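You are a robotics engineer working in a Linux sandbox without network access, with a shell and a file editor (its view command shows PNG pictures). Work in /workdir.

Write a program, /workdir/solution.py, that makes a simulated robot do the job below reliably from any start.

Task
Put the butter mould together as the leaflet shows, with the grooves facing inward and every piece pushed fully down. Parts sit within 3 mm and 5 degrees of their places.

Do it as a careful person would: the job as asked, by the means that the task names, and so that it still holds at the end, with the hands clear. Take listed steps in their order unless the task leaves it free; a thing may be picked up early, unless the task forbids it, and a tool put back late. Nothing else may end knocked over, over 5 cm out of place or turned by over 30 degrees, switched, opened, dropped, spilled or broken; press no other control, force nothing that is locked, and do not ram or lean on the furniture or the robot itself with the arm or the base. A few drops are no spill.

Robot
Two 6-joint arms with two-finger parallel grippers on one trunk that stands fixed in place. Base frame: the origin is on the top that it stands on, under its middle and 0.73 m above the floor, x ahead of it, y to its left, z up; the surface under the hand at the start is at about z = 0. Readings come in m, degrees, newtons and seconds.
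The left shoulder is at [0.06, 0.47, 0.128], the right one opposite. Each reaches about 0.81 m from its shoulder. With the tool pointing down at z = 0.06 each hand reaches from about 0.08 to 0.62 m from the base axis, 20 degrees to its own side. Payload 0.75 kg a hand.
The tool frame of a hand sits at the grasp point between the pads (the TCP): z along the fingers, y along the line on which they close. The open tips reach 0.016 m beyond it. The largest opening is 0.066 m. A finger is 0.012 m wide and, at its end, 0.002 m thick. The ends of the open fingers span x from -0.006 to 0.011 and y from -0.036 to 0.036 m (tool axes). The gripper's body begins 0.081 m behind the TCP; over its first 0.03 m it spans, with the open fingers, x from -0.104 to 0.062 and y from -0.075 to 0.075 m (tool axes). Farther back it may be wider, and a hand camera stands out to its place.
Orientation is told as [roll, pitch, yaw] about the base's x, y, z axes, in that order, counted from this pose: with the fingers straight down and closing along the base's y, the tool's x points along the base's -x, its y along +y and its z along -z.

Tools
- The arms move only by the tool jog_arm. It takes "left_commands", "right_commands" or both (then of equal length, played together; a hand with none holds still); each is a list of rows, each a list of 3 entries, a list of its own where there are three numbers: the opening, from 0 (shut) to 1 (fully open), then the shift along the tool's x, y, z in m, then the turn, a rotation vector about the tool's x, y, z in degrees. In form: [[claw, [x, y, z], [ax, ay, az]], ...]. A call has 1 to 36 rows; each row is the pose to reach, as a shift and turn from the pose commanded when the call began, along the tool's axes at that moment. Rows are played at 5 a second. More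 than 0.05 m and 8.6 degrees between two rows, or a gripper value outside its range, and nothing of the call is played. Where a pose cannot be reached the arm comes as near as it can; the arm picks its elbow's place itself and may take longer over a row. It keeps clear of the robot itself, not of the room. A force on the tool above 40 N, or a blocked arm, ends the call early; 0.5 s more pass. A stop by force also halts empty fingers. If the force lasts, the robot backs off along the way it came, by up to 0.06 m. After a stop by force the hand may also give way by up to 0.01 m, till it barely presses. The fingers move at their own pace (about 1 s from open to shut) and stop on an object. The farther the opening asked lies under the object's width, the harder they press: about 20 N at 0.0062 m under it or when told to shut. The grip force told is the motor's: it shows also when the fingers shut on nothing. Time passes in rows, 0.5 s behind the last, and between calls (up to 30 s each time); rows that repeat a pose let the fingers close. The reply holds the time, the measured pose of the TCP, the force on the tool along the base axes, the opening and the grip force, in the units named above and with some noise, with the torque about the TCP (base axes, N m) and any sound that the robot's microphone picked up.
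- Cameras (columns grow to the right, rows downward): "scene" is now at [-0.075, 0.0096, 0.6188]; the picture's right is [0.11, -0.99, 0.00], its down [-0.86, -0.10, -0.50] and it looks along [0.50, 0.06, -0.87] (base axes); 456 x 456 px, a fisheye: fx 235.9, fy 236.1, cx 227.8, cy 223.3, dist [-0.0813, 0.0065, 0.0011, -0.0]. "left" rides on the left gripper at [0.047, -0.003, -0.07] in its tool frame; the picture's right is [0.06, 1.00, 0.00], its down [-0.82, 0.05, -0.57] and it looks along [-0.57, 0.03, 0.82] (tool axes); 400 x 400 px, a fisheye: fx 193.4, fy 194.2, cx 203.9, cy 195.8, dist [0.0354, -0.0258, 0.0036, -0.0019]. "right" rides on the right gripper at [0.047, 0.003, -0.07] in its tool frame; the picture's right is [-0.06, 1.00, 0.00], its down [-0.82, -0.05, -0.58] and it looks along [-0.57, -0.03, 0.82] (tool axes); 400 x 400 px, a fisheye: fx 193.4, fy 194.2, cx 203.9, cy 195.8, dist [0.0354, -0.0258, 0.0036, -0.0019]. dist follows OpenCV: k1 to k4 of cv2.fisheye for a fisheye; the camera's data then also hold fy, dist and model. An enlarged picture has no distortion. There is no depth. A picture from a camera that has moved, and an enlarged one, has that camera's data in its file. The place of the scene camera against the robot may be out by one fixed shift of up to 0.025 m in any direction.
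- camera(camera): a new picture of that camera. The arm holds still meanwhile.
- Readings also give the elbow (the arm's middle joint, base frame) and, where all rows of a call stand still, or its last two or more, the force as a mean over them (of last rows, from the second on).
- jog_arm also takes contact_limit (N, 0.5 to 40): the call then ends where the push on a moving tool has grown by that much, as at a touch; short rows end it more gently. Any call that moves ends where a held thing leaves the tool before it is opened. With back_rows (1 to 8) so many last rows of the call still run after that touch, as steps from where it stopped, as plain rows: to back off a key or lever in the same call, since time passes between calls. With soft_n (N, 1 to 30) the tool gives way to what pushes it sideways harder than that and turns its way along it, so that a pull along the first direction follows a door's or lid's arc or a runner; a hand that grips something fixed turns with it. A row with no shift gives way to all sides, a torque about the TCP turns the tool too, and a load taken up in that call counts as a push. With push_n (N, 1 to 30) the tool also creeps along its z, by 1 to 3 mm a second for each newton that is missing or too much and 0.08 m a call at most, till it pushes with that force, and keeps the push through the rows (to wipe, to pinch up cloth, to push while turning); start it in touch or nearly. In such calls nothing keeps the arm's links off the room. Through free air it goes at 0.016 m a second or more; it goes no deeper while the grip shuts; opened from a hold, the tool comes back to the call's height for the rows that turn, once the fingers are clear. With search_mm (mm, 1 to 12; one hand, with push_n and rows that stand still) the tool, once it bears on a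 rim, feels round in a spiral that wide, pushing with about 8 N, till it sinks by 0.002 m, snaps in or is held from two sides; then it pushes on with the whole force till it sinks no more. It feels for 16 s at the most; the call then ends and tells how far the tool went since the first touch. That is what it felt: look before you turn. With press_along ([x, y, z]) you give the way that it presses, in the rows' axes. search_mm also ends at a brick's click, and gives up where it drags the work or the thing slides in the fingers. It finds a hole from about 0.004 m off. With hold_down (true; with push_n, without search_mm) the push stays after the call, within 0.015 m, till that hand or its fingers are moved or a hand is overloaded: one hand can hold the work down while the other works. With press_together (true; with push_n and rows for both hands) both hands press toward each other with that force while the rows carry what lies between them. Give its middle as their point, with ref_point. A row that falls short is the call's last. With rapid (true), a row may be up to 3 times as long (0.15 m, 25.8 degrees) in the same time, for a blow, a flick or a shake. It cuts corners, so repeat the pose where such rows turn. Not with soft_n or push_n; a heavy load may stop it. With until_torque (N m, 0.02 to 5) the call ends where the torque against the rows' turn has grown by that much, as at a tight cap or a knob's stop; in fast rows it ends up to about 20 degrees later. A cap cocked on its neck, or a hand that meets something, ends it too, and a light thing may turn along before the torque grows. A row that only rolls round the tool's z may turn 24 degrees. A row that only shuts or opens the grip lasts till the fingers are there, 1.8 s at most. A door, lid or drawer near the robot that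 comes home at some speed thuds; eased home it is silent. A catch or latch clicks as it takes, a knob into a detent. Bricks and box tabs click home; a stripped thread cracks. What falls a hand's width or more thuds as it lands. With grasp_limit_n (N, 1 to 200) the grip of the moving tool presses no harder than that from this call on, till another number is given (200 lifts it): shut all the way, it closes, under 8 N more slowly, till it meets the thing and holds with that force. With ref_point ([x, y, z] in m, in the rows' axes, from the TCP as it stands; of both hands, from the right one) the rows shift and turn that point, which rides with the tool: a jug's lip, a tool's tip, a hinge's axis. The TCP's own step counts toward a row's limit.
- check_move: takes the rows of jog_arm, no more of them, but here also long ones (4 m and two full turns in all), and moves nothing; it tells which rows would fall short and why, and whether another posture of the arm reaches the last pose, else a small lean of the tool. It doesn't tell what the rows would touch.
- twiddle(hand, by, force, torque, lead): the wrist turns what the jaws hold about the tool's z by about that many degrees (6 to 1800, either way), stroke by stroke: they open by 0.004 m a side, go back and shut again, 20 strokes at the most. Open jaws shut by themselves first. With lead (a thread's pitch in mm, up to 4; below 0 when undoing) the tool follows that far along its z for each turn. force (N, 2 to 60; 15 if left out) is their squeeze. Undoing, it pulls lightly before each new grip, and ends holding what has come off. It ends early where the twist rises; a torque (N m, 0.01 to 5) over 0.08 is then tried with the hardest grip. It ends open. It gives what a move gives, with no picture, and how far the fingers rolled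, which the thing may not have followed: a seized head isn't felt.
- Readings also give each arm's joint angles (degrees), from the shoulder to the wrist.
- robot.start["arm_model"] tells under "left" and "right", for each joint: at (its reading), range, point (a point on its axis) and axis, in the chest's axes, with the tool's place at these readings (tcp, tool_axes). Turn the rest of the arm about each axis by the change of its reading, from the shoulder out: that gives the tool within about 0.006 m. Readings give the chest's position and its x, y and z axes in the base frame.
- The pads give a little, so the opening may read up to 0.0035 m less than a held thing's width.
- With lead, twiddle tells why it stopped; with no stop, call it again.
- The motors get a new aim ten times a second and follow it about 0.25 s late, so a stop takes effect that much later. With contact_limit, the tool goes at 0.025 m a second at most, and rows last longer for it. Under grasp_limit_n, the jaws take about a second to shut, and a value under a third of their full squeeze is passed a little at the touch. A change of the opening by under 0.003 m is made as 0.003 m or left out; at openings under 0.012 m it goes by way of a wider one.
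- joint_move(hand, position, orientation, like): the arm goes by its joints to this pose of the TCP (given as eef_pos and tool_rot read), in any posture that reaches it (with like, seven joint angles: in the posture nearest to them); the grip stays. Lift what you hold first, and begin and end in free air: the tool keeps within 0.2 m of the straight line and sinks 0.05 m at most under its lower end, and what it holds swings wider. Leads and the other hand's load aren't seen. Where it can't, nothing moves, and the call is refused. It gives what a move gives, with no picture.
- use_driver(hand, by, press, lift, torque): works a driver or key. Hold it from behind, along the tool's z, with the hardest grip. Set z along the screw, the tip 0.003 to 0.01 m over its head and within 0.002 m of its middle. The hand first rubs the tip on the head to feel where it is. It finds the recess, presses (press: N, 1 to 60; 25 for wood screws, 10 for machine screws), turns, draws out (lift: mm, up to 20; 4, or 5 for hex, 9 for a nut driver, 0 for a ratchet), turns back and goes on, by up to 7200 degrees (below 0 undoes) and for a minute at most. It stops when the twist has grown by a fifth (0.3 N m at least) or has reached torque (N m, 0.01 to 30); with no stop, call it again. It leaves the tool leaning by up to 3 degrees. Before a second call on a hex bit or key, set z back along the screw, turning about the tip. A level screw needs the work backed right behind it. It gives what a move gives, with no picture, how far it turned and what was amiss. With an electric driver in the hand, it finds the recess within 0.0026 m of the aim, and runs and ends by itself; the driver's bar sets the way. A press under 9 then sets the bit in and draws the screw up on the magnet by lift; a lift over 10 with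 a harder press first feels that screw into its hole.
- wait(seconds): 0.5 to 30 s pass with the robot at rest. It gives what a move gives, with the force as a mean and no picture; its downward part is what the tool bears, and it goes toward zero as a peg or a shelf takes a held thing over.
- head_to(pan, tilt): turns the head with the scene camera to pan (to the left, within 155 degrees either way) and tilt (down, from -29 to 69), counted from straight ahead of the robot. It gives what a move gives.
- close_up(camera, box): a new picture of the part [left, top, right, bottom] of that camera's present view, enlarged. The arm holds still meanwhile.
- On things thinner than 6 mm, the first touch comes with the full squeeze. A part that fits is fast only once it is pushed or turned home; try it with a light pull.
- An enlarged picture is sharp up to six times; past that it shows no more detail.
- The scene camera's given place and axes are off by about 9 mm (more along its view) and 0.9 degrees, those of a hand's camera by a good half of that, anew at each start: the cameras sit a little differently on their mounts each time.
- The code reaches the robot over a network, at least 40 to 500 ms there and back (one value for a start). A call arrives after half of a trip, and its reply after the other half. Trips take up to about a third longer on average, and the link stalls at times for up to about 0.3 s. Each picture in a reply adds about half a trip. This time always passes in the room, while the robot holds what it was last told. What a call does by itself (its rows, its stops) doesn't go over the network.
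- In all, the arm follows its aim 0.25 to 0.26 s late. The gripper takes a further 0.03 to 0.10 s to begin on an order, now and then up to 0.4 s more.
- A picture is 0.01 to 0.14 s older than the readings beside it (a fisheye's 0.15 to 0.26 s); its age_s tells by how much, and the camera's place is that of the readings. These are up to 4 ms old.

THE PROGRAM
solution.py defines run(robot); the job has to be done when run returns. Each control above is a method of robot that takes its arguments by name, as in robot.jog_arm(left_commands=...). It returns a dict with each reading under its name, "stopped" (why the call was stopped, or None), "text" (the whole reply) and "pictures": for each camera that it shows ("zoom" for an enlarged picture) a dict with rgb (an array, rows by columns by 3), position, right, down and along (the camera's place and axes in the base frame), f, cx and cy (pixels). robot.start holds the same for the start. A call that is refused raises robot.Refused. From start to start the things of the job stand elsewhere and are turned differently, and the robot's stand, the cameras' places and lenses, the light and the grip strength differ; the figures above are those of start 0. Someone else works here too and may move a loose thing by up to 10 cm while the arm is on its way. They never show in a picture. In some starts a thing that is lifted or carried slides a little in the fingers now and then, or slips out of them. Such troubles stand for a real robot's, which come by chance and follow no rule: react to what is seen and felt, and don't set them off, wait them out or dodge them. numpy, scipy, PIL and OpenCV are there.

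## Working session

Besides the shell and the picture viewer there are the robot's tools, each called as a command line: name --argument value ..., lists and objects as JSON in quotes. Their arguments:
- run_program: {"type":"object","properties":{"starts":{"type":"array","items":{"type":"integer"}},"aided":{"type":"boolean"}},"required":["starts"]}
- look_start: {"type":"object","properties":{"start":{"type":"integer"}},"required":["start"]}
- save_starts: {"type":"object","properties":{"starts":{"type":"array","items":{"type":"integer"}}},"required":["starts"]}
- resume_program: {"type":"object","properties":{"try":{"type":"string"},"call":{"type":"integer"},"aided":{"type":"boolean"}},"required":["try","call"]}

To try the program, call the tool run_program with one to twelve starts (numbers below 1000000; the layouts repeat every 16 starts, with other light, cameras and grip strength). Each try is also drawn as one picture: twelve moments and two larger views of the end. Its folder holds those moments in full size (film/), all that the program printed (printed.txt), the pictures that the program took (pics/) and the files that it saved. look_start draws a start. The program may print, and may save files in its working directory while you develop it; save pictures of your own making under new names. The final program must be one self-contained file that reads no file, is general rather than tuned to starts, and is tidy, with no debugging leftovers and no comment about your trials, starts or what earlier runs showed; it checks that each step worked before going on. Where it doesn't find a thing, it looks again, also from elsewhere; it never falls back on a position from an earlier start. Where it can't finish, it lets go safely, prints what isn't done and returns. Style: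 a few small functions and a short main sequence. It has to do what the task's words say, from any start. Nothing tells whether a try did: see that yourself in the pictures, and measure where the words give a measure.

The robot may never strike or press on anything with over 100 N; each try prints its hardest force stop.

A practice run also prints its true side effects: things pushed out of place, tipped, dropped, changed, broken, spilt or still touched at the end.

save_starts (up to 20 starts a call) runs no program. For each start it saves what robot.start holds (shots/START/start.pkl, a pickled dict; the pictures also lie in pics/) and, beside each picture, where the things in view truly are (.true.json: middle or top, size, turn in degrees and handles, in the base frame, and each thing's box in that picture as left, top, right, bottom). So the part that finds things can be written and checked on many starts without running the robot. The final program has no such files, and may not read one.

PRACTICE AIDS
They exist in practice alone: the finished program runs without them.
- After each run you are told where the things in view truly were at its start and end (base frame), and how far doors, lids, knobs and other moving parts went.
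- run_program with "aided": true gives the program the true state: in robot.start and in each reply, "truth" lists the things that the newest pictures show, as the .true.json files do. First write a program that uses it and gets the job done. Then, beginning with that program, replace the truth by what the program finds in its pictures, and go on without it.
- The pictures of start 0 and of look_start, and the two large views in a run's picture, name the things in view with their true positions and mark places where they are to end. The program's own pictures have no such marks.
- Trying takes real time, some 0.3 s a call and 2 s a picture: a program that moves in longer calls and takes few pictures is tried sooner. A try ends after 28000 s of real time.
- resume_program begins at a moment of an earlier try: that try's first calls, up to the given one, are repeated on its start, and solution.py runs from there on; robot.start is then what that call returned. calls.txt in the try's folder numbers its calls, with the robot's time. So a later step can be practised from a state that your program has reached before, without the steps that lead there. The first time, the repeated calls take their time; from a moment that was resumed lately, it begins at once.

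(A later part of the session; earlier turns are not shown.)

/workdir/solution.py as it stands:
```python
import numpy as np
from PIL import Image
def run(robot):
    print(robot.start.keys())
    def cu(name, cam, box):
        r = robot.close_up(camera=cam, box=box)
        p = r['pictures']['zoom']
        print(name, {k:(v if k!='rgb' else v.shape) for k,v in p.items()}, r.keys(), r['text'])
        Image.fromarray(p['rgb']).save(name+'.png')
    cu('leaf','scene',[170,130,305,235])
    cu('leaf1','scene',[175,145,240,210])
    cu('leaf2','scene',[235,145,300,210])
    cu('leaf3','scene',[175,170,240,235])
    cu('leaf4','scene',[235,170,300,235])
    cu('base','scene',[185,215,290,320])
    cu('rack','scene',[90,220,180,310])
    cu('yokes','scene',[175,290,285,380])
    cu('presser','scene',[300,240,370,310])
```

View /tmp/a.png

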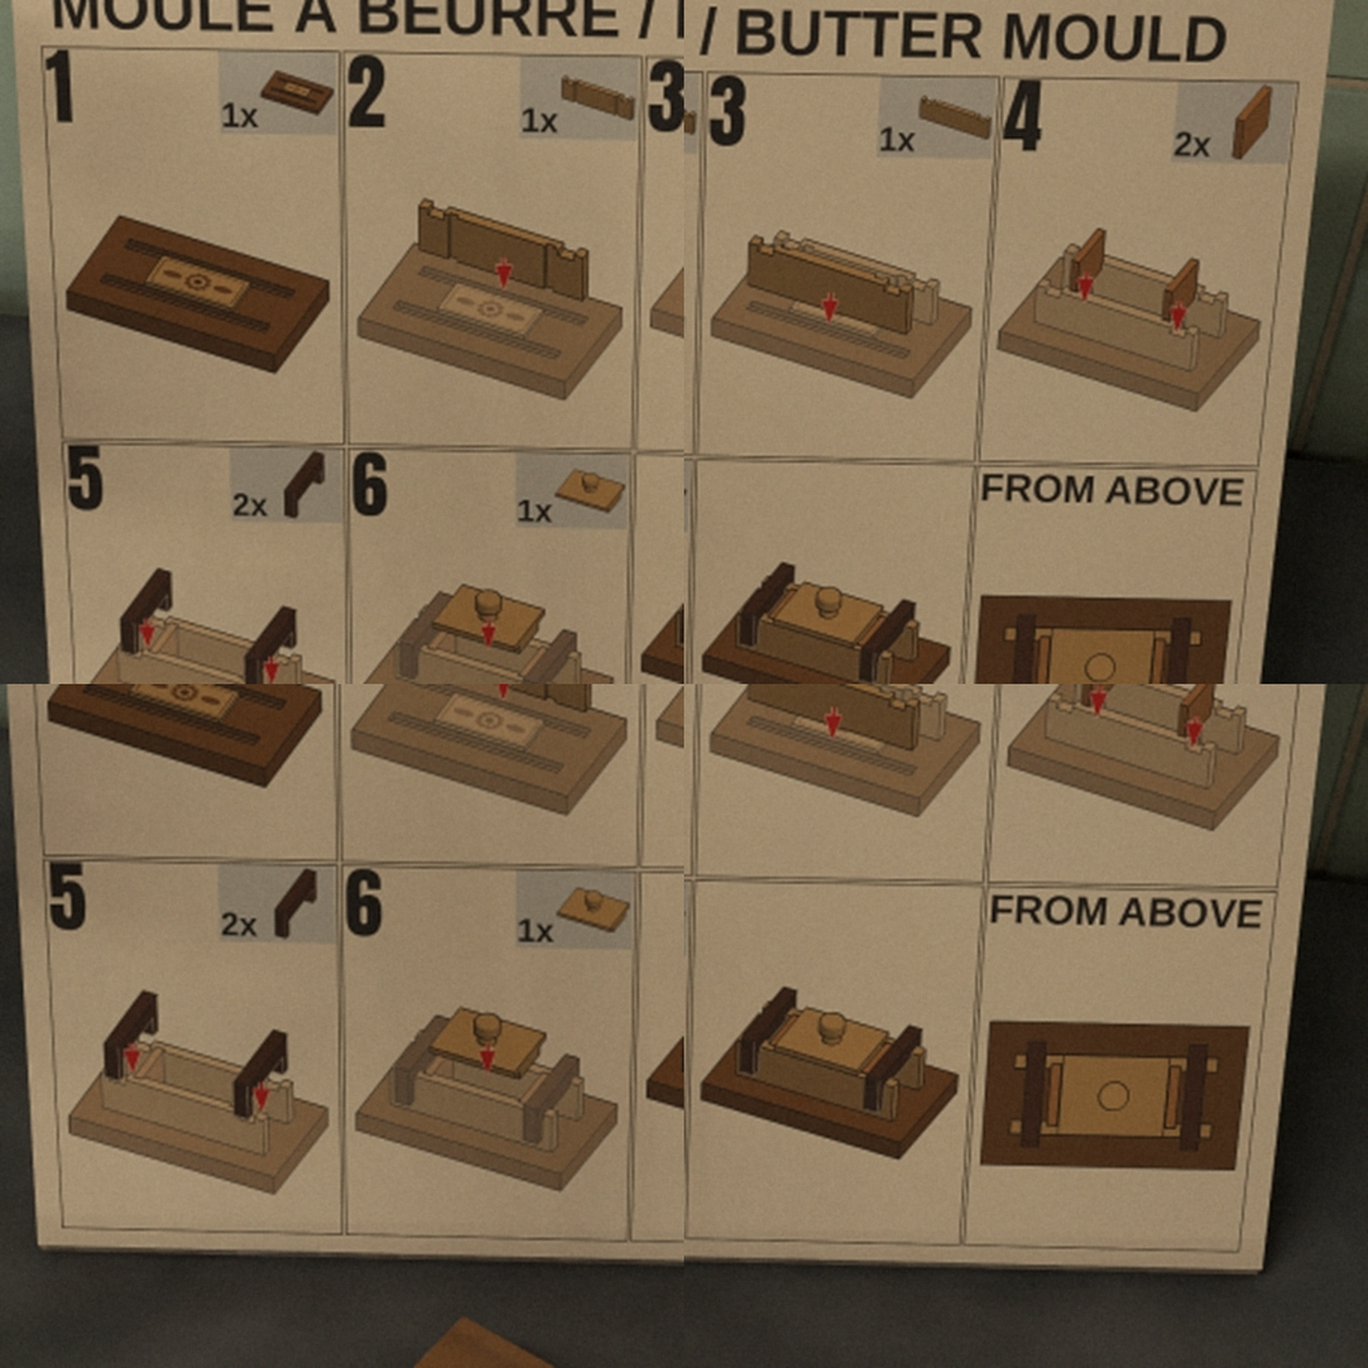

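View /tmp/b.png

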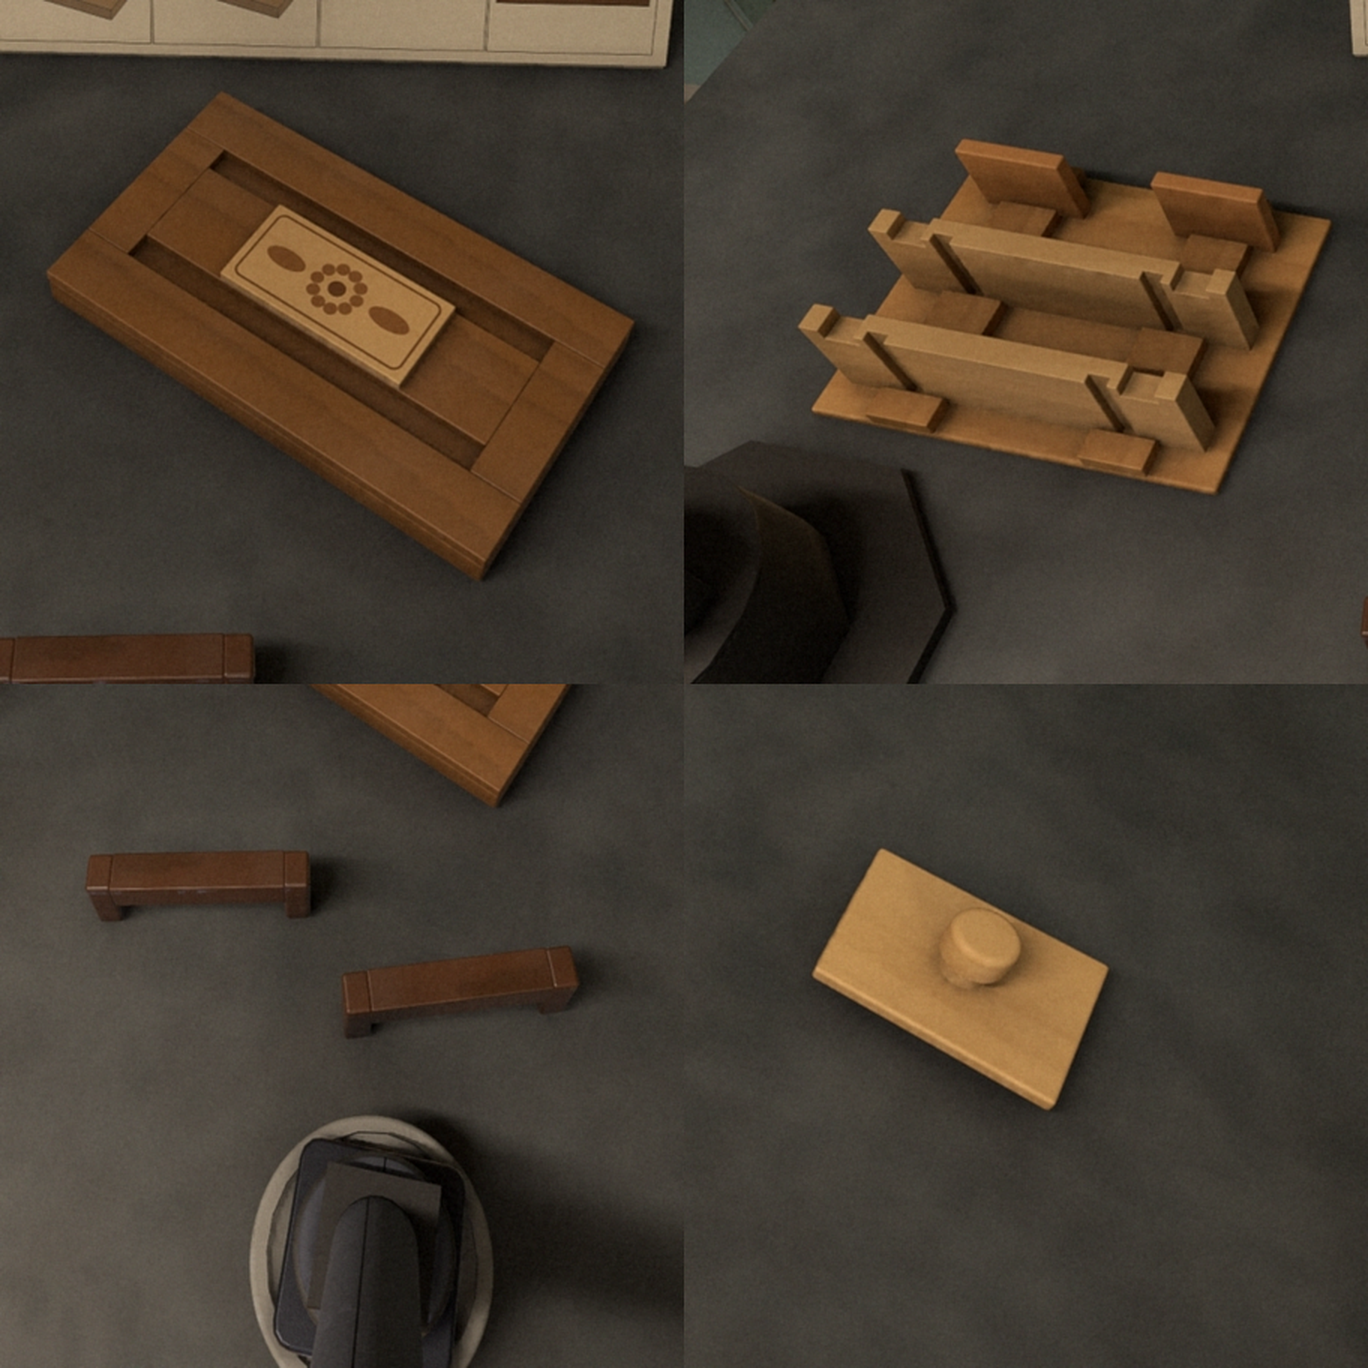

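View /workdir/runs/003_start3/film.png

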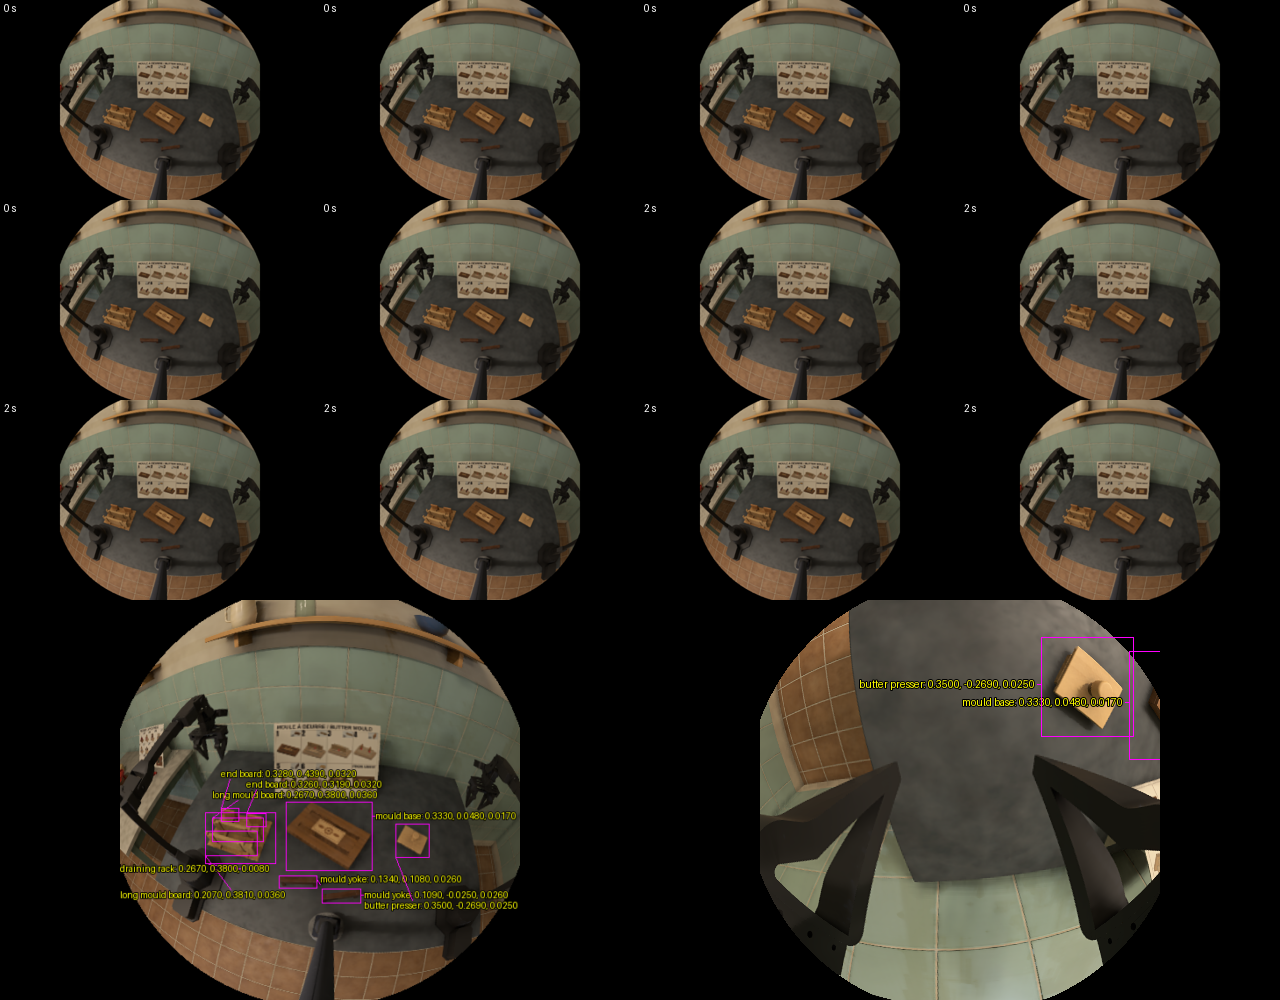

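```bash
mkdir -p /workdir/dev && cd /workdir/dev && cat > exp_common.py <<'EOF'
import numpy as np, pickle, time
from scipy.spatial.transform import Rotation as Rot
R0 = np.diag([-1., 1., -1.])
def rpy2R(rpy): return Rot.from_euler('xyz', rpy, degrees=True).as_matrix() @ R0
def R2rpy(R): return Rot.from_matrix(R @ R0).as_euler('xyz', degrees=True)
class Rec:
    def __init__(self, robot):
        self.robot = robot; self.log = [('start', {}, robot.start, 0)]; self.start = robot.start; self.Refused = robot.Refused
    def __getattr__(self, name):
        def call(**kw):
            t = time.time()
            r = getattr(self.robot, name)(**kw)
            self.log.append((name, kw, r, time.time() - t))
            return r
        return call
    def save(self):
        pickle.dump(self.log, open('log.pkl', 'wb'))
EOF
cat > exp1.py <<'EOF'
def run(robot):
    rb = Rec(robot)
    try:
        main(rb)
    finally:
        rb.save()
def brief(r, h):
    return f"t={r['time_s']} pos={r[h+'_eef_pos']} rot={r[h+'_tool_rot']} F={r[h+'_force']} q={r[h+'_joint angles']} stop={r['stopped']} pics={list(r.get('pictures',{}))}"
def main(rb):
    r = rb.joint_move(hand='left', position=[0.33, 0.08, 0.14], orientation=[0, 0, -115])
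    print(r['text']); print(rb.log[-1][3])
    r = rb.camera(camera='left'); print(r['text'], r.keys(), rb.log[-1][3])
    r = rb.close_up(camera='left', box=[100, 30, 300, 230]); print(r['text'], rb.log[-1][3])
    r = rb.close_up(camera='scene', box=[150, 150, 320, 320]); print(r['text'], rb.log[-1][3])
    r = rb.jog_arm(left_commands=[[1, [0.001, 0, 0], [0, 0, 0]]]); print(r['text'], list(r['pictures']), rb.log[-1][3])
    for ax in range(3):
        for s in [1]*4 + [-1]*6:
            d = [0, 0, 0]; d[ax] = 0.001 * s
            r = rb.jog_arm(left_commands=[[1, d, [0, 0, 0]]]); print(ax, s, brief(r, 'left'), round(rb.log[-1][3], 2))
    r = rb.check_move(left_commands=[[1, [-0.3, 0, 0], [0, 0, 0]]]); print(r)
    r = rb.wait(seconds=1); print(r['text'], rb.log[-1][3])
    r = rb.head_to(pan=0, tilt=60); print(r['text'], list(r.get('pictures', {})), rb.log[-1][3])
EOF
cat exp_common.py exp1.py > ../solution.py
```

```text
(no output)
```

run_program --starts '[3]' --aided true

```text
start 3: the program ran to its end; ended at 29 s after 38 calls; force stops 0; side effects: none; picture: runs/004_start3/film.png
truly, at the start (base frame, m): mould base middle [0.333, 0.048, 0.017], turned -115.0 degrees; long mould board middle [0.267, 0.38, 0.036], turned -91.0 degrees; end board middle [0.326, 0.319, 0.032], turned -91.0 degrees; mould yoke middle [0.109, -0.025, 0.026], turned 17.0 degrees; long mould board middle [0.207, 0.381, 0.036], turned -91.0 degrees; end board middle [0.328, 0.439, 0.032], turned -91.0 degrees; mould yoke middle [0.134, 0.108, 0.026], turned -169.0 degrees; butter presser middle [0.35, -0.269, 0.025], turned 63.0 degrees; draining rack middle [0.267, 0.38, 0.008], turned -91.0 degrees
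truly, at the end (base frame, m): mould base middle [0.333, 0.048, 0.017], turned -115.0 degrees; long mould board middle [0.267, 0.38, 0.036], turned -91.0 degrees; end board middle [0.326, 0.319, 0.032], turned -91.0 degrees; mould yoke middle [0.109, -0.025, 0.026], turned 17.0 degrees; long mould board middle [0.207, 0.381, 0.036], turned -91.0 degrees; end board middle [0.328, 0.439, 0.032], turned -91.0 degrees; mould yoke middle [0.134, 0.108, 0.026], turned -169.0 degrees; butter presser middle [0.35, -0.269, 0.025], turned 63.0 degrees; leaflet middle [0.606, 0.1, 0.133], turned -81.0 degrees; draining rack middle [0.267, 0.38, 0.008], turned -91.0 degrees
5, 0.026], 'size': [0.018, 0.11, 0.051], 'yaw': 17.0, 'tilt': 0, 'foot_top_z': [0.0, 0.051]}, {'name': 'long mould board', 'centre': [0.207, 0.381, 0.036], 'size': [0.204, 0.014, 0.06], 'yaw': -91.0, 'tilt': 0, 'foot_top_z': [0.006, 0.066]}, {'name': 'end board', 'centre': [0.328, 0.439, 0.032], 'size': [0.064, 0.01, 0.052], 'yaw': -91.0, 'tilt': 0, 'foot_top_z': [0.006, 0.058]}, {'name': 'mould yoke', 'centre': [0.134, 0.108, 0.026], 'size': [0.018, 0.11, 0.051], 'yaw': -169.0, 'tilt': 0, 'foot_top_z': [0.0, 0.051]}, {'name': 'butter presser', 'centre': [0.35, -0.269, 0.025], 'size': [0.107, 0.083, 0.05], 'yaw': 63.0, 'tilt': 0, 'foot_top_z': [0.0, 0.05]}, {'name': 'leaflet', 'centre': [0.606, 0.1, 0.133], 'size': [0.42, 0.193, 0.265], 'yaw': -81.0, 'tilt': 0, 'foot_top_z': [0.0, 0.265]}, {'name': 'draining rack', 'centre': [0.267, 0.38, 0.008], 'size': [0.23, 0.17, 0.016], 'yaw': -91.0, 'tilt': 0, 'foot_top_z': [0.0, 0.016]}], 'pictures': {}}
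time_s: 28.1
left_eef_pos: [0.3277, 0.0832, 0.1256]
left_tool_rot: [-2.1, 1.3, -115.0]
left_force: [-1.4, 2.2, -3.1]
left_mean force: [-1.53, 3.14, -3.18]
left_wrist_torque: [-0.08, -0.06, -0.1]
left_opening: 0.0659
left_grip_force: 0.1
left_joint angles: [55.3, 25.4, 0.0, 73.8, -0.1, 83.2, -59.7]
left_elbow: [0.1641, 0.32, 0.3729]
right_eef_pos: [0.3943, -0.4696, 0.2019]
right_tool_rot: [0.0, 1.3, 0.2]
right_force: [-0.1, 0.3, -0.5]
right_mean force: [0.06, 0.09, -0.13]
right_wrist_torque: [0.0, 0.01, 0.02]
right_opening: 0.0659
right_grip_force: 0.2
right_joint angles: [0.0, -3.7, 0.0, 99.4, 0.0, 85.6, -0.2]
right_elbow: [0.1, -0.4699, 0.431]
chest position: [0.0002, -0.0001, 0.1281]
chest axes: [[1.0, 0.0, 0.0], [0.0, 1.0, 0.0], [0.0, 0.0, 1.0]]
head pan, tilt: [10.8, 48.6] 0.9174561500549316
time_s: 29.3
left_eef_pos: [0.3276, 0.0832, 0.126]
left_tool_rot: [-2.0, 1.2, -115.0]
left_force: [-0.6, 2.4, -2.9]
left_wrist_torque: [-0.1, -0.05, -0.09]
left_opening: 0.0659
left_grip_force: 0.0
left_joint angles: [55.4, 25.4, 0.0, 73.8, -0.1, 83.2, -59.6]
left_elbow: [0.1641, 0.32, 0.3729]
right_eef_pos: [0.3943, -0.4696, 0.2019]
right_tool_rot: [0.0, 1.3, 0.2]
right_force: [-1.1, 0.6, -0.1]
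right_wrist_torque: [-0.07, -0.03, 0.02]
right_opening: 0.0659
right_grip_force: 0.0
right_joint angles: [0.0, -3.7, 0.0, 99.4, 0.0, 85.6, -0.2]
right_elbow: [0.1, -0.4699, 0.431]
chest position: [0.0002, -0.0001, 0.1281]
chest axes: [[1.0, 0.0, 0.0], [0.0, 1.0, 0.0], [0.0, 0.0, 1.0]]
head pan, tilt: [0.0, 60.0] [] 1.072538137435913
```

```bash
cd /workdir; cut -c1-330 runs/004_start3/printed.txt | grep -v -E "^(right_|chest|head pan)"
```

```text
time_s: 1.8
left_eef_pos: [0.3276, 0.0842, 0.1314]
left_tool_rot: [-1.5, 1.0, -114.5]
left_force: [-5.5, 7.5, -2.3]
left_wrist_torque: [0.09, 0.05, 0.07]
left_opening: 0.0659
left_grip_force: 0.1
left_joint angles: [55.3, 24.7, 0.0, 73.9, -0.1, 83.2, -59.2]
left_elbow: [0.1619, 0.323, 0.376]
1.1581244468688965
taken dict_keys(['stopped', 'text', 'taken', 'truth', 'pictures']) 0.5795583724975586
1.32 times; it has an f, cx and cy of its own 0.4203975200653076
2.33 times; it has an f, cx and cy of its own 0.46777868270874023
time_s: 2.9
left_eef_pos: [0.3284, 0.0832, 0.1313]
left_tool_rot: [-1.3, 0.8, -114.6]
left_force: [-2.0, 3.6, 0.3]
left_wrist_torque: [0.11, 0.03, 0.07]
left_opening: 0.0659
left_grip_force: 0.1
left_joint angles: [55.3, 24.7, 0.0, 73.9, -0.1, 83.0, -59.3]
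left_elbow: [0.1621, 0.322, 0.3759]
left joints allow a turn about the tool's z of: [110.0, -230.0]
0 1 t=3.6 pos=[0.3284, 0.0832, 0.1313] rot=[-1.2, 0.8, -114.6] F=[-3.2, 3.2, 0.3] q=[55.3, 24.7, 0.0, 73.9, -0.1, 83.0, -59.4] stop=None pics=[] 0.54
0 1 t=4.4 pos=[0.3289, 0.083, 0.1312] rot=[-1.1, 0.7, -114.8] F=[0.0, -1.3, 1.8] q=[55.3, 24.7, 0.0, 73.9, -0.1, 82.8, -59.6] stop=None pics=[] 0.57
0 1 t=5.2 pos=[0.3289, 0.0831, 0.1311] rot=[-1.1, 0.7, -114.8] F=[0.8, -1.5, 1.5] q=[55.2, 24.7, 0.0, 73.9, -0.1, 82.8, -59.6] stop=None pics=[] 0.47
0 1 t=6.0 pos=[0.3306, 0.0838, 0.1312] rot=[-1.1, 0.7, -114.8] F=[0.5, -2.3, 1.5] q=[55.0, 24.7, 0.0, 73.9, -0.1, 82.7, -59.8] stop=None pics=[] 0.76
0 -1 t=6.7 pos=[0.3306, 0.0838, 0.1311] rot=[-1.1, 0.7, -114.8] F=[1.1, -1.6, 0.8] q=[55.0, 24.7, 0.0, 73.9, -0.1, 82.7, -59.8] stop=None pics=[] 0.49
0 -1 t=7.5 pos=[0.3306, 0.0838, 0.131] rot=[-1.1, 0.7, -114.8] F=[1.8, -2.2, 2.5] q=[55.0, 24.7, 0.0, 73.9, -0.1, 82.7, -59.8] stop=None pics=[] 0.52
0 -1 t=8.3 pos=[0.3306, 0.0839, 0.1309] rot=[-1.1, 0.7, -114.8] F=[-0.4, 0.7, 0.5] q=[55.0, 24.7, 0.0, 73.9, -0.1, 82.7, -59.8] stop=None pics=[] 0.53
0 -1 t=9.1 pos=[0.3304, 0.0841, 0.1309] rot=[-1.2, 0.8, -114.8] F=[-3.7, 4.0, -0.8] q=[55.0, 24.7, 0.0, 73.9, -0.1, 82.8, -59.8] stop=None pics=[] 0.51
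0 -1 t=9.9 pos=[0.3302, 0.0843, 0.1309] rot=[-1.3, 0.8, -114.8] F=[-5.2, 8.0, -2.3] q=[55.0, 24.8, 0.0, 73.9, -0.1, 83.0, -59.8] stop=None pics=[] 0.5
0 -1 t=10.6 pos=[0.3302, 0.0834, 0.1308] rot=[-1.3, 0.8, -114.9] F=[-5.7, 9.0, -2.3] q=[55.1, 24.9, 0.0, 73.6, -0.1, 83.1, -59.8] stop=None pics=[] 0.49
1 1 t=11.5 pos=[0.3305, 0.0834, 0.1307] rot=[-1.3, 0.8, -114.9] F=[-5.7, 8.3, -3.5] q=[55.1, 25.0, 0.0, 73.5, -0.1, 83.1, -59.8] stop=None pics=[] 0.81
1 1 t=12.3 pos=[0.3308, 0.0821, 0.131] rot=[-1.3, 0.8, -114.9] F=[-5.3, 9.2, -1.9] q=[55.1, 25.2, 0.0, 73.1, -0.1, 83.3, -59.8] stop=None pics=[] 0.49
1 1 t=13.1 pos=[0.3312, 0.0816, 0.1313] rot=[-1.3, 0.9, -114.9] F=[-5.8, 8.8, -2.3] q=[55.1, 25.4, 0.0, 72.8, -0.1, 83.4, -59.8] stop=None pics=[] 0.51
1 1 t=13.9 pos=[0.3317, 0.0812, 0.131] rot=[-1.4, 0.9, -114.9] F=[-5.9, 9.0, -2.1] q=[55.1, 25.5, 0.0, 72.6, -0.1, 83.5, -59.8] stop=None pics=[] 0.48
1 -1 t=14.7 pos=[0.3316, 0.0812, 0.1311] rot=[-1.4, 0.9, -114.9] F=[-4.0, 5.4, -2.1] q=[55.1, 25.5, 0.0, 72.6, -0.1, 83.6, -59.8] stop=None pics=[] 0.47
1 -1 t=15.4 pos=[0.3319, 0.0807, 0.1311] rot=[-1.3, 0.8, -114.9] F=[1.8, -1.2, 1.2] q=[55.1, 25.5, 0.0, 72.6, -0.1, 83.4, -59.8] stop=None pics=[] 0.51
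1 -1 t=16.2 pos=[0.3319, 0.0806, 0.1308] rot=[-1.2, 0.8, -114.9] F=[4.3, -5.0, 1.9] q=[55.1, 25.5, 0.0, 72.6, -0.1, 83.3, -59.8] stop=None pics=[] 0.5
1 -1 t=17.0 pos=[0.3314, 0.0809, 0.1296] rot=[-1.3, 0.8, -114.9] F=[4.5, -5.8, 1.2] q=[55.1, 25.5, 0.0, 72.9, -0.1, 83.2, -59.8] stop=None pics=[] 0.73
1 -1 t=17.8 pos=[0.3306, 0.0816, 0.1273] rot=[-1.5, 0.9, -114.9] F=[5.4, -7.5, 1.0] q=[55.2, 25.5, 0.0, 73.3, -0.1, 82.9, -59.8] stop=None pics=[] 0.5
1 -1 t=18.6 pos=[0.3305, 0.0816, 0.1272] rot=[-1.5, 0.9, -115.0] F=[4.5, -6.4, 1.0] q=[55.2, 25.5, 0.0, 73.4, -0.1, 82.9, -59.8] stop=None pics=[] 0.55
2 1 t=19.5 pos=[0.3292, 0.0816, 0.1254] rot=[-1.5, 1.0, -115.0] F=[4.7, -7.2, 1.6] q=[55.3, 25.5, 0.0, 73.7, -0.1, 82.6, -59.7] stop=None pics=[] 0.55
2 1 t=20.3 pos=[0.329, 0.082, 0.1238] rot=[-1.6, 1.0, -115.0] F=[5.1, -6.4, 2.0] q=[55.3, 25.5, 0.0, 74.0, -0.1, 82.3, -59.7] stop=None pics=[] 0.49
2 1 t=21.1 pos=[0.3289, 0.082, 0.1238] rot=[-1.6, 1.0, -115.0] F=[3.8, -6.8, 1.5] q=[55.3, 25.5, 0.0, 74.1, -0.1, 82.3, -59.7] stop=None pics=[] 0.51
2 1 t=21.8 pos=[0.3291, 0.0818, 0.1233] rot=[-1.5, 0.9, -115.0] F=[4.4, -6.0, 1.5] q=[55.3, 25.5, 0.0, 74.2, -0.1, 82.1, -59.7] stop=None pics=[] 0.48
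2 -1 t=22.6 pos=[0.3289, 0.082, 0.1233] rot=[-1.5, 1.0, -115.0] F=[3.0, -3.4, 0.6] q=[55.3, 25.5, 0.0, 74.2, -0.1, 82.2, -59.7] stop=None pics=[] 0.8
2 -1 t=23.4 pos=[0.3285, 0.0824, 0.1234] rot=[-1.7, 1.0, -115.0] F=[2.2, -1.9, -0.6] q=[55.3, 25.5, 0.0, 74.2, -0.1, 82.3, -59.7] stop=None pics=[] 0.52
2 -1 t=24.2 pos=[0.3282, 0.0832, 0.1235] rot=[-1.9, 1.2, -115.0] F=[-1.5, 3.7, -2.9] q=[55.3, 25.5, 0.0, 74.2, -0.1, 82.6, -59.7] stop=None pics=[] 0.52
2 -1 t=25.0 pos=[0.3279, 0.0835, 0.1237] rot=[-2.0, 1.2, -115.0] F=[-2.3, 2.9, -2.2] q=[55.3, 25.4, 0.0, 74.1, -0.1, 82.8, -59.7] stop=None pics=[] 0.54
2 -1 t=25.7 pos=[0.3273, 0.0837, 0.124] rot=[-2.1, 1.3, -115.0] F=[-0.9, 3.0, -3.2] q=[55.3, 25.4, 0.0, 74.1, -0.1, 83.0, -59.7] stop=None pics=[] 0.55
2 -1 t=26.5 pos=[0.3277, 0.0835, 0.1251] rot=[-2.1, 1.3, -115.0] F=[-1.9, 4.0, -3.1] q=[55.3, 25.4, 0.0, 73.9, -0.1, 83.2, -59.7] stop=None pics=[] 0.53
{'stopped': None, 'text': 'left hand would fall short: row 1 (row 1: the arm is stretched; short by 0.145 m and 0.0 degrees; no clear posture reaches the last pose from here)', 'left hand would fall short': 'row 1 (row 1: the arm is stretched; short by 0.145 m and 0.0 degrees; no clear posture reaches the last pose from here)', 
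time_s: 28.1
left_eef_pos: [0.3277, 0.0832, 0.1256]
left_tool_rot: [-2.1, 1.3, -115.0]
left_force: [-1.4, 2.2, -3.1]
left_mean force: [-1.53, 3.14, -3.18]
left_wrist_torque: [-0.08, -0.06, -0.1]
left_opening: 0.0659
left_grip_force: 0.1
left_joint angles: [55.3, 25.4, 0.0, 73.8, -0.1, 83.2, -59.7]
left_elbow: [0.1641, 0.32, 0.3729]
time_s: 29.3
left_eef_pos: [0.3276, 0.0832, 0.126]
left_tool_rot: [-2.0, 1.2, -115.0]
left_force: [-0.6, 2.4, -2.9]
left_wrist_torque: [-0.1, -0.05, -0.09]
left_opening: 0.0659
left_grip_force: 0.0
left_joint angles: [55.4, 25.4, 0.0, 73.8, -0.1, 83.2, -59.6]
left_elbow: [0.1641, 0.32, 0.3729]
```

```bash
cd /workdir/dev && cat >> exp_common.py <<'EOF'
def project(pic, P):
    d = np.atleast_2d(P) - pic['position']
    x, y, z = d @ pic['right'], d @ pic['down'], d @ pic['along']
    if 'dist' in pic:
        r = np.hypot(x, y) + 1e-12; th = np.arctan2(r, z); k = pic['dist']
        td = th * (1 + k[0]*th**2 + k[1]*th**4 + k[2]*th**6 + k[3]*th**8)
        return np.c_[pic['cx'] + pic['f']*td*x/r, pic['cy'] + pic['fy']*td*y/r]
    return np.c_[pic['cx'] + pic['f']*x/z, pic['cy'] + pic['f']*y/z]
def look(rb, h, target, az, tilt, dist, half, up=12):
    """camera looks toward azimuth az; tool tilted forward by tilt"""
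    R = Rot.from_euler('z', az, degrees=True).as_matrix() @ Rot.from_euler('y', -tilt, degrees=True).as_matrix() @ R0
    a = np.radians(35 - up)
    ray = R @ np.array([-np.sin(a), 0, np.cos(a)])
    pos = np.array(target) - ray * dist - R @ np.array([0.047, 0, -0.07])
    try:
        r = rb.joint_move(hand=h, position=[float(v) for v in pos], orientation=[float(v) for v in R2rpy(R)])
    except rb.Refused as e:
        print('refused', h, target, az, tilt, str(e)[:100]); return
    rb.wait(seconds=0.6)
    pic = rb.camera(camera=h)['pictures'][h]
    u, v = project(pic, target)[0]
    rb.close_up(camera=h, box=[int(max(0, u-half)), int(max(0, v-half)), int(min(399, u+half)), int(min(399, v+half))])
    print('ok', h, target, az, tilt, pos.round(3), len(rb.log))
EOF
cat > exp2.py <<'EOF'
def run(robot):
    rb = Rec(robot)
    try:
        main(rb)
    finally:
        rb.save()
def main(rb):
    B = [0.333, 0.048, 0.03]; K = [0.267, 0.38, 0.04]
    for az, tilt in [(0, 0), (-45, 0), (-90, 0), (-135, 0), (180, -10), (90, -10), (45, 0), (0, -20), (-90, 25)]:
        look(rb, 'left', K, az, tilt, 0.26, 85)
    for az, tilt in [(-115, 0), (-70, 0), (-25, 0), (20, 0), (-160, 0), (-70, 30), (-115, 30), (-115, -20)]:
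        look(rb, 'left', B, az, tilt, 0.26, 95)
    Y = [0.134, 0.108, 0.03]
    for az, tilt in [(-80, 0), (-80, 30), (-130, 20), (-169, 0), (-169, 25), (-169,-20)]:
        look(rb, 'left', Y, az, tilt, 0.21, 55)
    rb.joint_move(hand='left', position=[0.38, 0.44, 0.25], orientation=[0, 0, 0])
    P = [0.35, -0.269, 0.02]
    for az, tilt in [(63, 0), (63, 30), (20, 0), (-27, 25), (110, 10), (153, 0), (63, -20)]:
        look(rb, 'right', P, az, tilt, 0.21, 65)
    for g in (1, 0.6, 0.3, 0):
        rb.jog_arm(right_commands=[[g, [0, 0, 0], [0, 0, 0]]] * 3)
        rb.camera(camera='right')
        rb.close_up(camera='right', box=[100, 100, 300, 300])
EOF
cat exp_common.py exp2.py > ../solution.py
```

```text
(no output)
```

run_program --starts '[3]'

```text
start 3: the program ran to its end; ended at 102 s after 130 calls; force stops 0; side effects: none; picture: runs/005_start3/film.png
truly, at the start (base frame, m): mould base middle [0.333, 0.048, 0.017], turned -115.0 degrees; long mould board middle [0.267, 0.38, 0.036], turned -91.0 degrees; end board middle [0.326, 0.319, 0.032], turned -91.0 degrees; mould yoke middle [0.109, -0.025, 0.026], turned 17.0 degrees; long mould board middle [0.207, 0.381, 0.036], turned -91.0 degrees; end board middle [0.328, 0.439, 0.032], turned -91.0 degrees; mould yoke middle [0.134, 0.108, 0.026], turned -169.0 degrees; butter presser middle [0.35, -0.269, 0.025], turned 63.0 degrees; draining rack middle [0.267, 0.38, 0.008], turned -91.0 degrees
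truly, at the end (base frame, m): mould base middle [0.333, 0.048, 0.017], turned -115.0 degrees; long mould board middle [0.267, 0.38, 0.036], turned -91.0 degrees; end board middle [0.326, 0.319, 0.032], turned -91.0 degrees; mould yoke middle [0.109, -0.025, 0.026], turned 17.0 degrees; long mould board middle [0.207, 0.381, 0.036], turned -91.0 degrees; end board middle [0.328, 0.439, 0.032], turned -91.0 degrees; mould yoke middle [0.134, 0.108, 0.026], turned -169.0 degrees; butter presser middle [0.35, -0.269, 0.025], turned 63.0 degrees; draining rack middle [0.267, 0.38, 0.008], turned -91.0 degrees; leaflet middle [0.606, 0.1, 0.133], turned -81.0 degrees
ok left [0.267, 0.38, 0.04] 0 0 [0.212 0.38  0.209] 5
ok left [0.267, 0.38, 0.04] -45 0 [0.228 0.419 0.209] 9
ok left [0.267, 0.38, 0.04] -90 0 [0.267 0.435 0.209] 13
ok left [0.267, 0.38, 0.04] -135 0 [0.306 0.419 0.209] 17
ok left [0.267, 0.38, 0.04] 180 -10 [0.291 0.38  0.216] 21
ok left [0.267, 0.38, 0.04] 90 -10 [0.267 0.356 0.216] 25
ok left [0.267, 0.38, 0.04] 45 0 [0.228 0.341 0.209] 29
ok left [0.267, 0.38, 0.04] 0 -20 [0.274 0.38  0.218] 33
ok left [0.267, 0.38, 0.04] -90 25 [0.267 0.501 0.17 ] 37
ok left [0.333, 0.048, 0.03] -115 0 [0.356 0.097 0.199] 41
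ok left [0.333, 0.048, 0.03] -70 0 [0.314 0.099 0.199] 45
ok left [0.333, 0.048, 0.03] -25 0 [0.284 0.071 0.199] 49
ok left [0.333, 0.048, 0.03] 20 0 [0.282 0.029 0.199] 53
ok left [0.333, 0.048, 0.03] -160 0 [0.384 0.067 0.199] 57
ok left [0.333, 0.048, 0.03] -70 30 [0.288 0.172 0.149] 61
ok left [0.333, 0.048, 0.03] -115 30 [0.389 0.168 0.149] 65
refused left [0.333, 0.048, 0.03] -115 -20 it found no way there; nothing moved
ok left [0.134, 0.108, 0.03] -80 0 [0.128 0.143 0.153] 69
ok left [0.134, 0.108, 0.03] -80 30 [0.118 0.199 0.119] 73
ok left [0.134, 0.108, 0.03] -130 20 [0.182 0.166 0.134] 77
ok left [0.134, 0.108, 0.03] -169 0 [0.168 0.115 0.153] 81
ok left [0.134, 0.108, 0.03] -169 25 [0.216 0.124 0.127] 85
ok left [0.134, 0.108, 0.03] -169 -20 [0.125 0.106 0.158] 89
ok right [0.35, -0.269, 0.02] 63 0 [ 0.334 -0.3    0.143] 94
ok right [0.35, -0.269, 0.02] 63 30 [ 0.308 -0.351  0.109] 98
ok right [0.35, -0.269, 0.02] 20 0 [ 0.317 -0.281  0.143] 102
ok right [0.35, -0.269, 0.02] -27 25 [ 0.275 -0.231  0.117] 106
ok right [0.35, -0.269, 0.02] 110 10 [ 0.369 -0.322  0.135] 110
ok right [0.35, -0.269, 0.02] 153 0 [ 0.381 -0.285  0.143] 114
ok right [0.35, -0.269, 0.02] 63 -20 [ 0.354 -0.261  0.148] 118
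```

```bash
cd /workdir/dev && cat > tl.py <<'EOF'
import pickle, numpy as np, cv2
from PIL import Image
def load(run): return pickle.load(open(f'/workdir/runs/{run}/log.pkl', 'rb'))
def pics(log, kind=None):
    out = []
    for i, (n, kw, r, t) in enumerate(log):
        for c, p in r.get('pictures', {}).items():
            if kind is None or c == kind: out.append((i, kw.get('camera', c), p))
    return out
def sheet(ims, cols, path, size=None, labels=None):
    size = size or max(im.shape[0] for im in ims)
    ims = [cv2.resize(im, (size, size), interpolation=cv2.INTER_CUBIC if im.shape[0] < size else cv2.INTER_AREA) for im in ims]
    if labels:
        for im, l in zip(ims, labels): cv2.putText(im, str(l), (4, 14), 0, 0.45, (255, 255, 0), 1, cv2.LINE_AA)
    while len(ims) % cols: ims.append(np.zeros_like(ims[0]))
    Image.fromarray(np.vstack([np.hstack(ims[i:i+cols]) for i in range(0, len(ims), cols)])).save(path)
EOF
python3 -c "
from tl import *
L=load('005_start3'); Z=pics(L,'zoom')
sheet([p['rgb'] for i,c,p in Z[:16]],4,'/tmp/a.png',labels=[i for i,c,p in Z[:16]])
sheet([p['rgb'] for i,c,p in Z[16:32]],4,'/tmp/b.png',labels=[i for i,c,p in Z[16:32]])
"
```

```text
(no output)
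```

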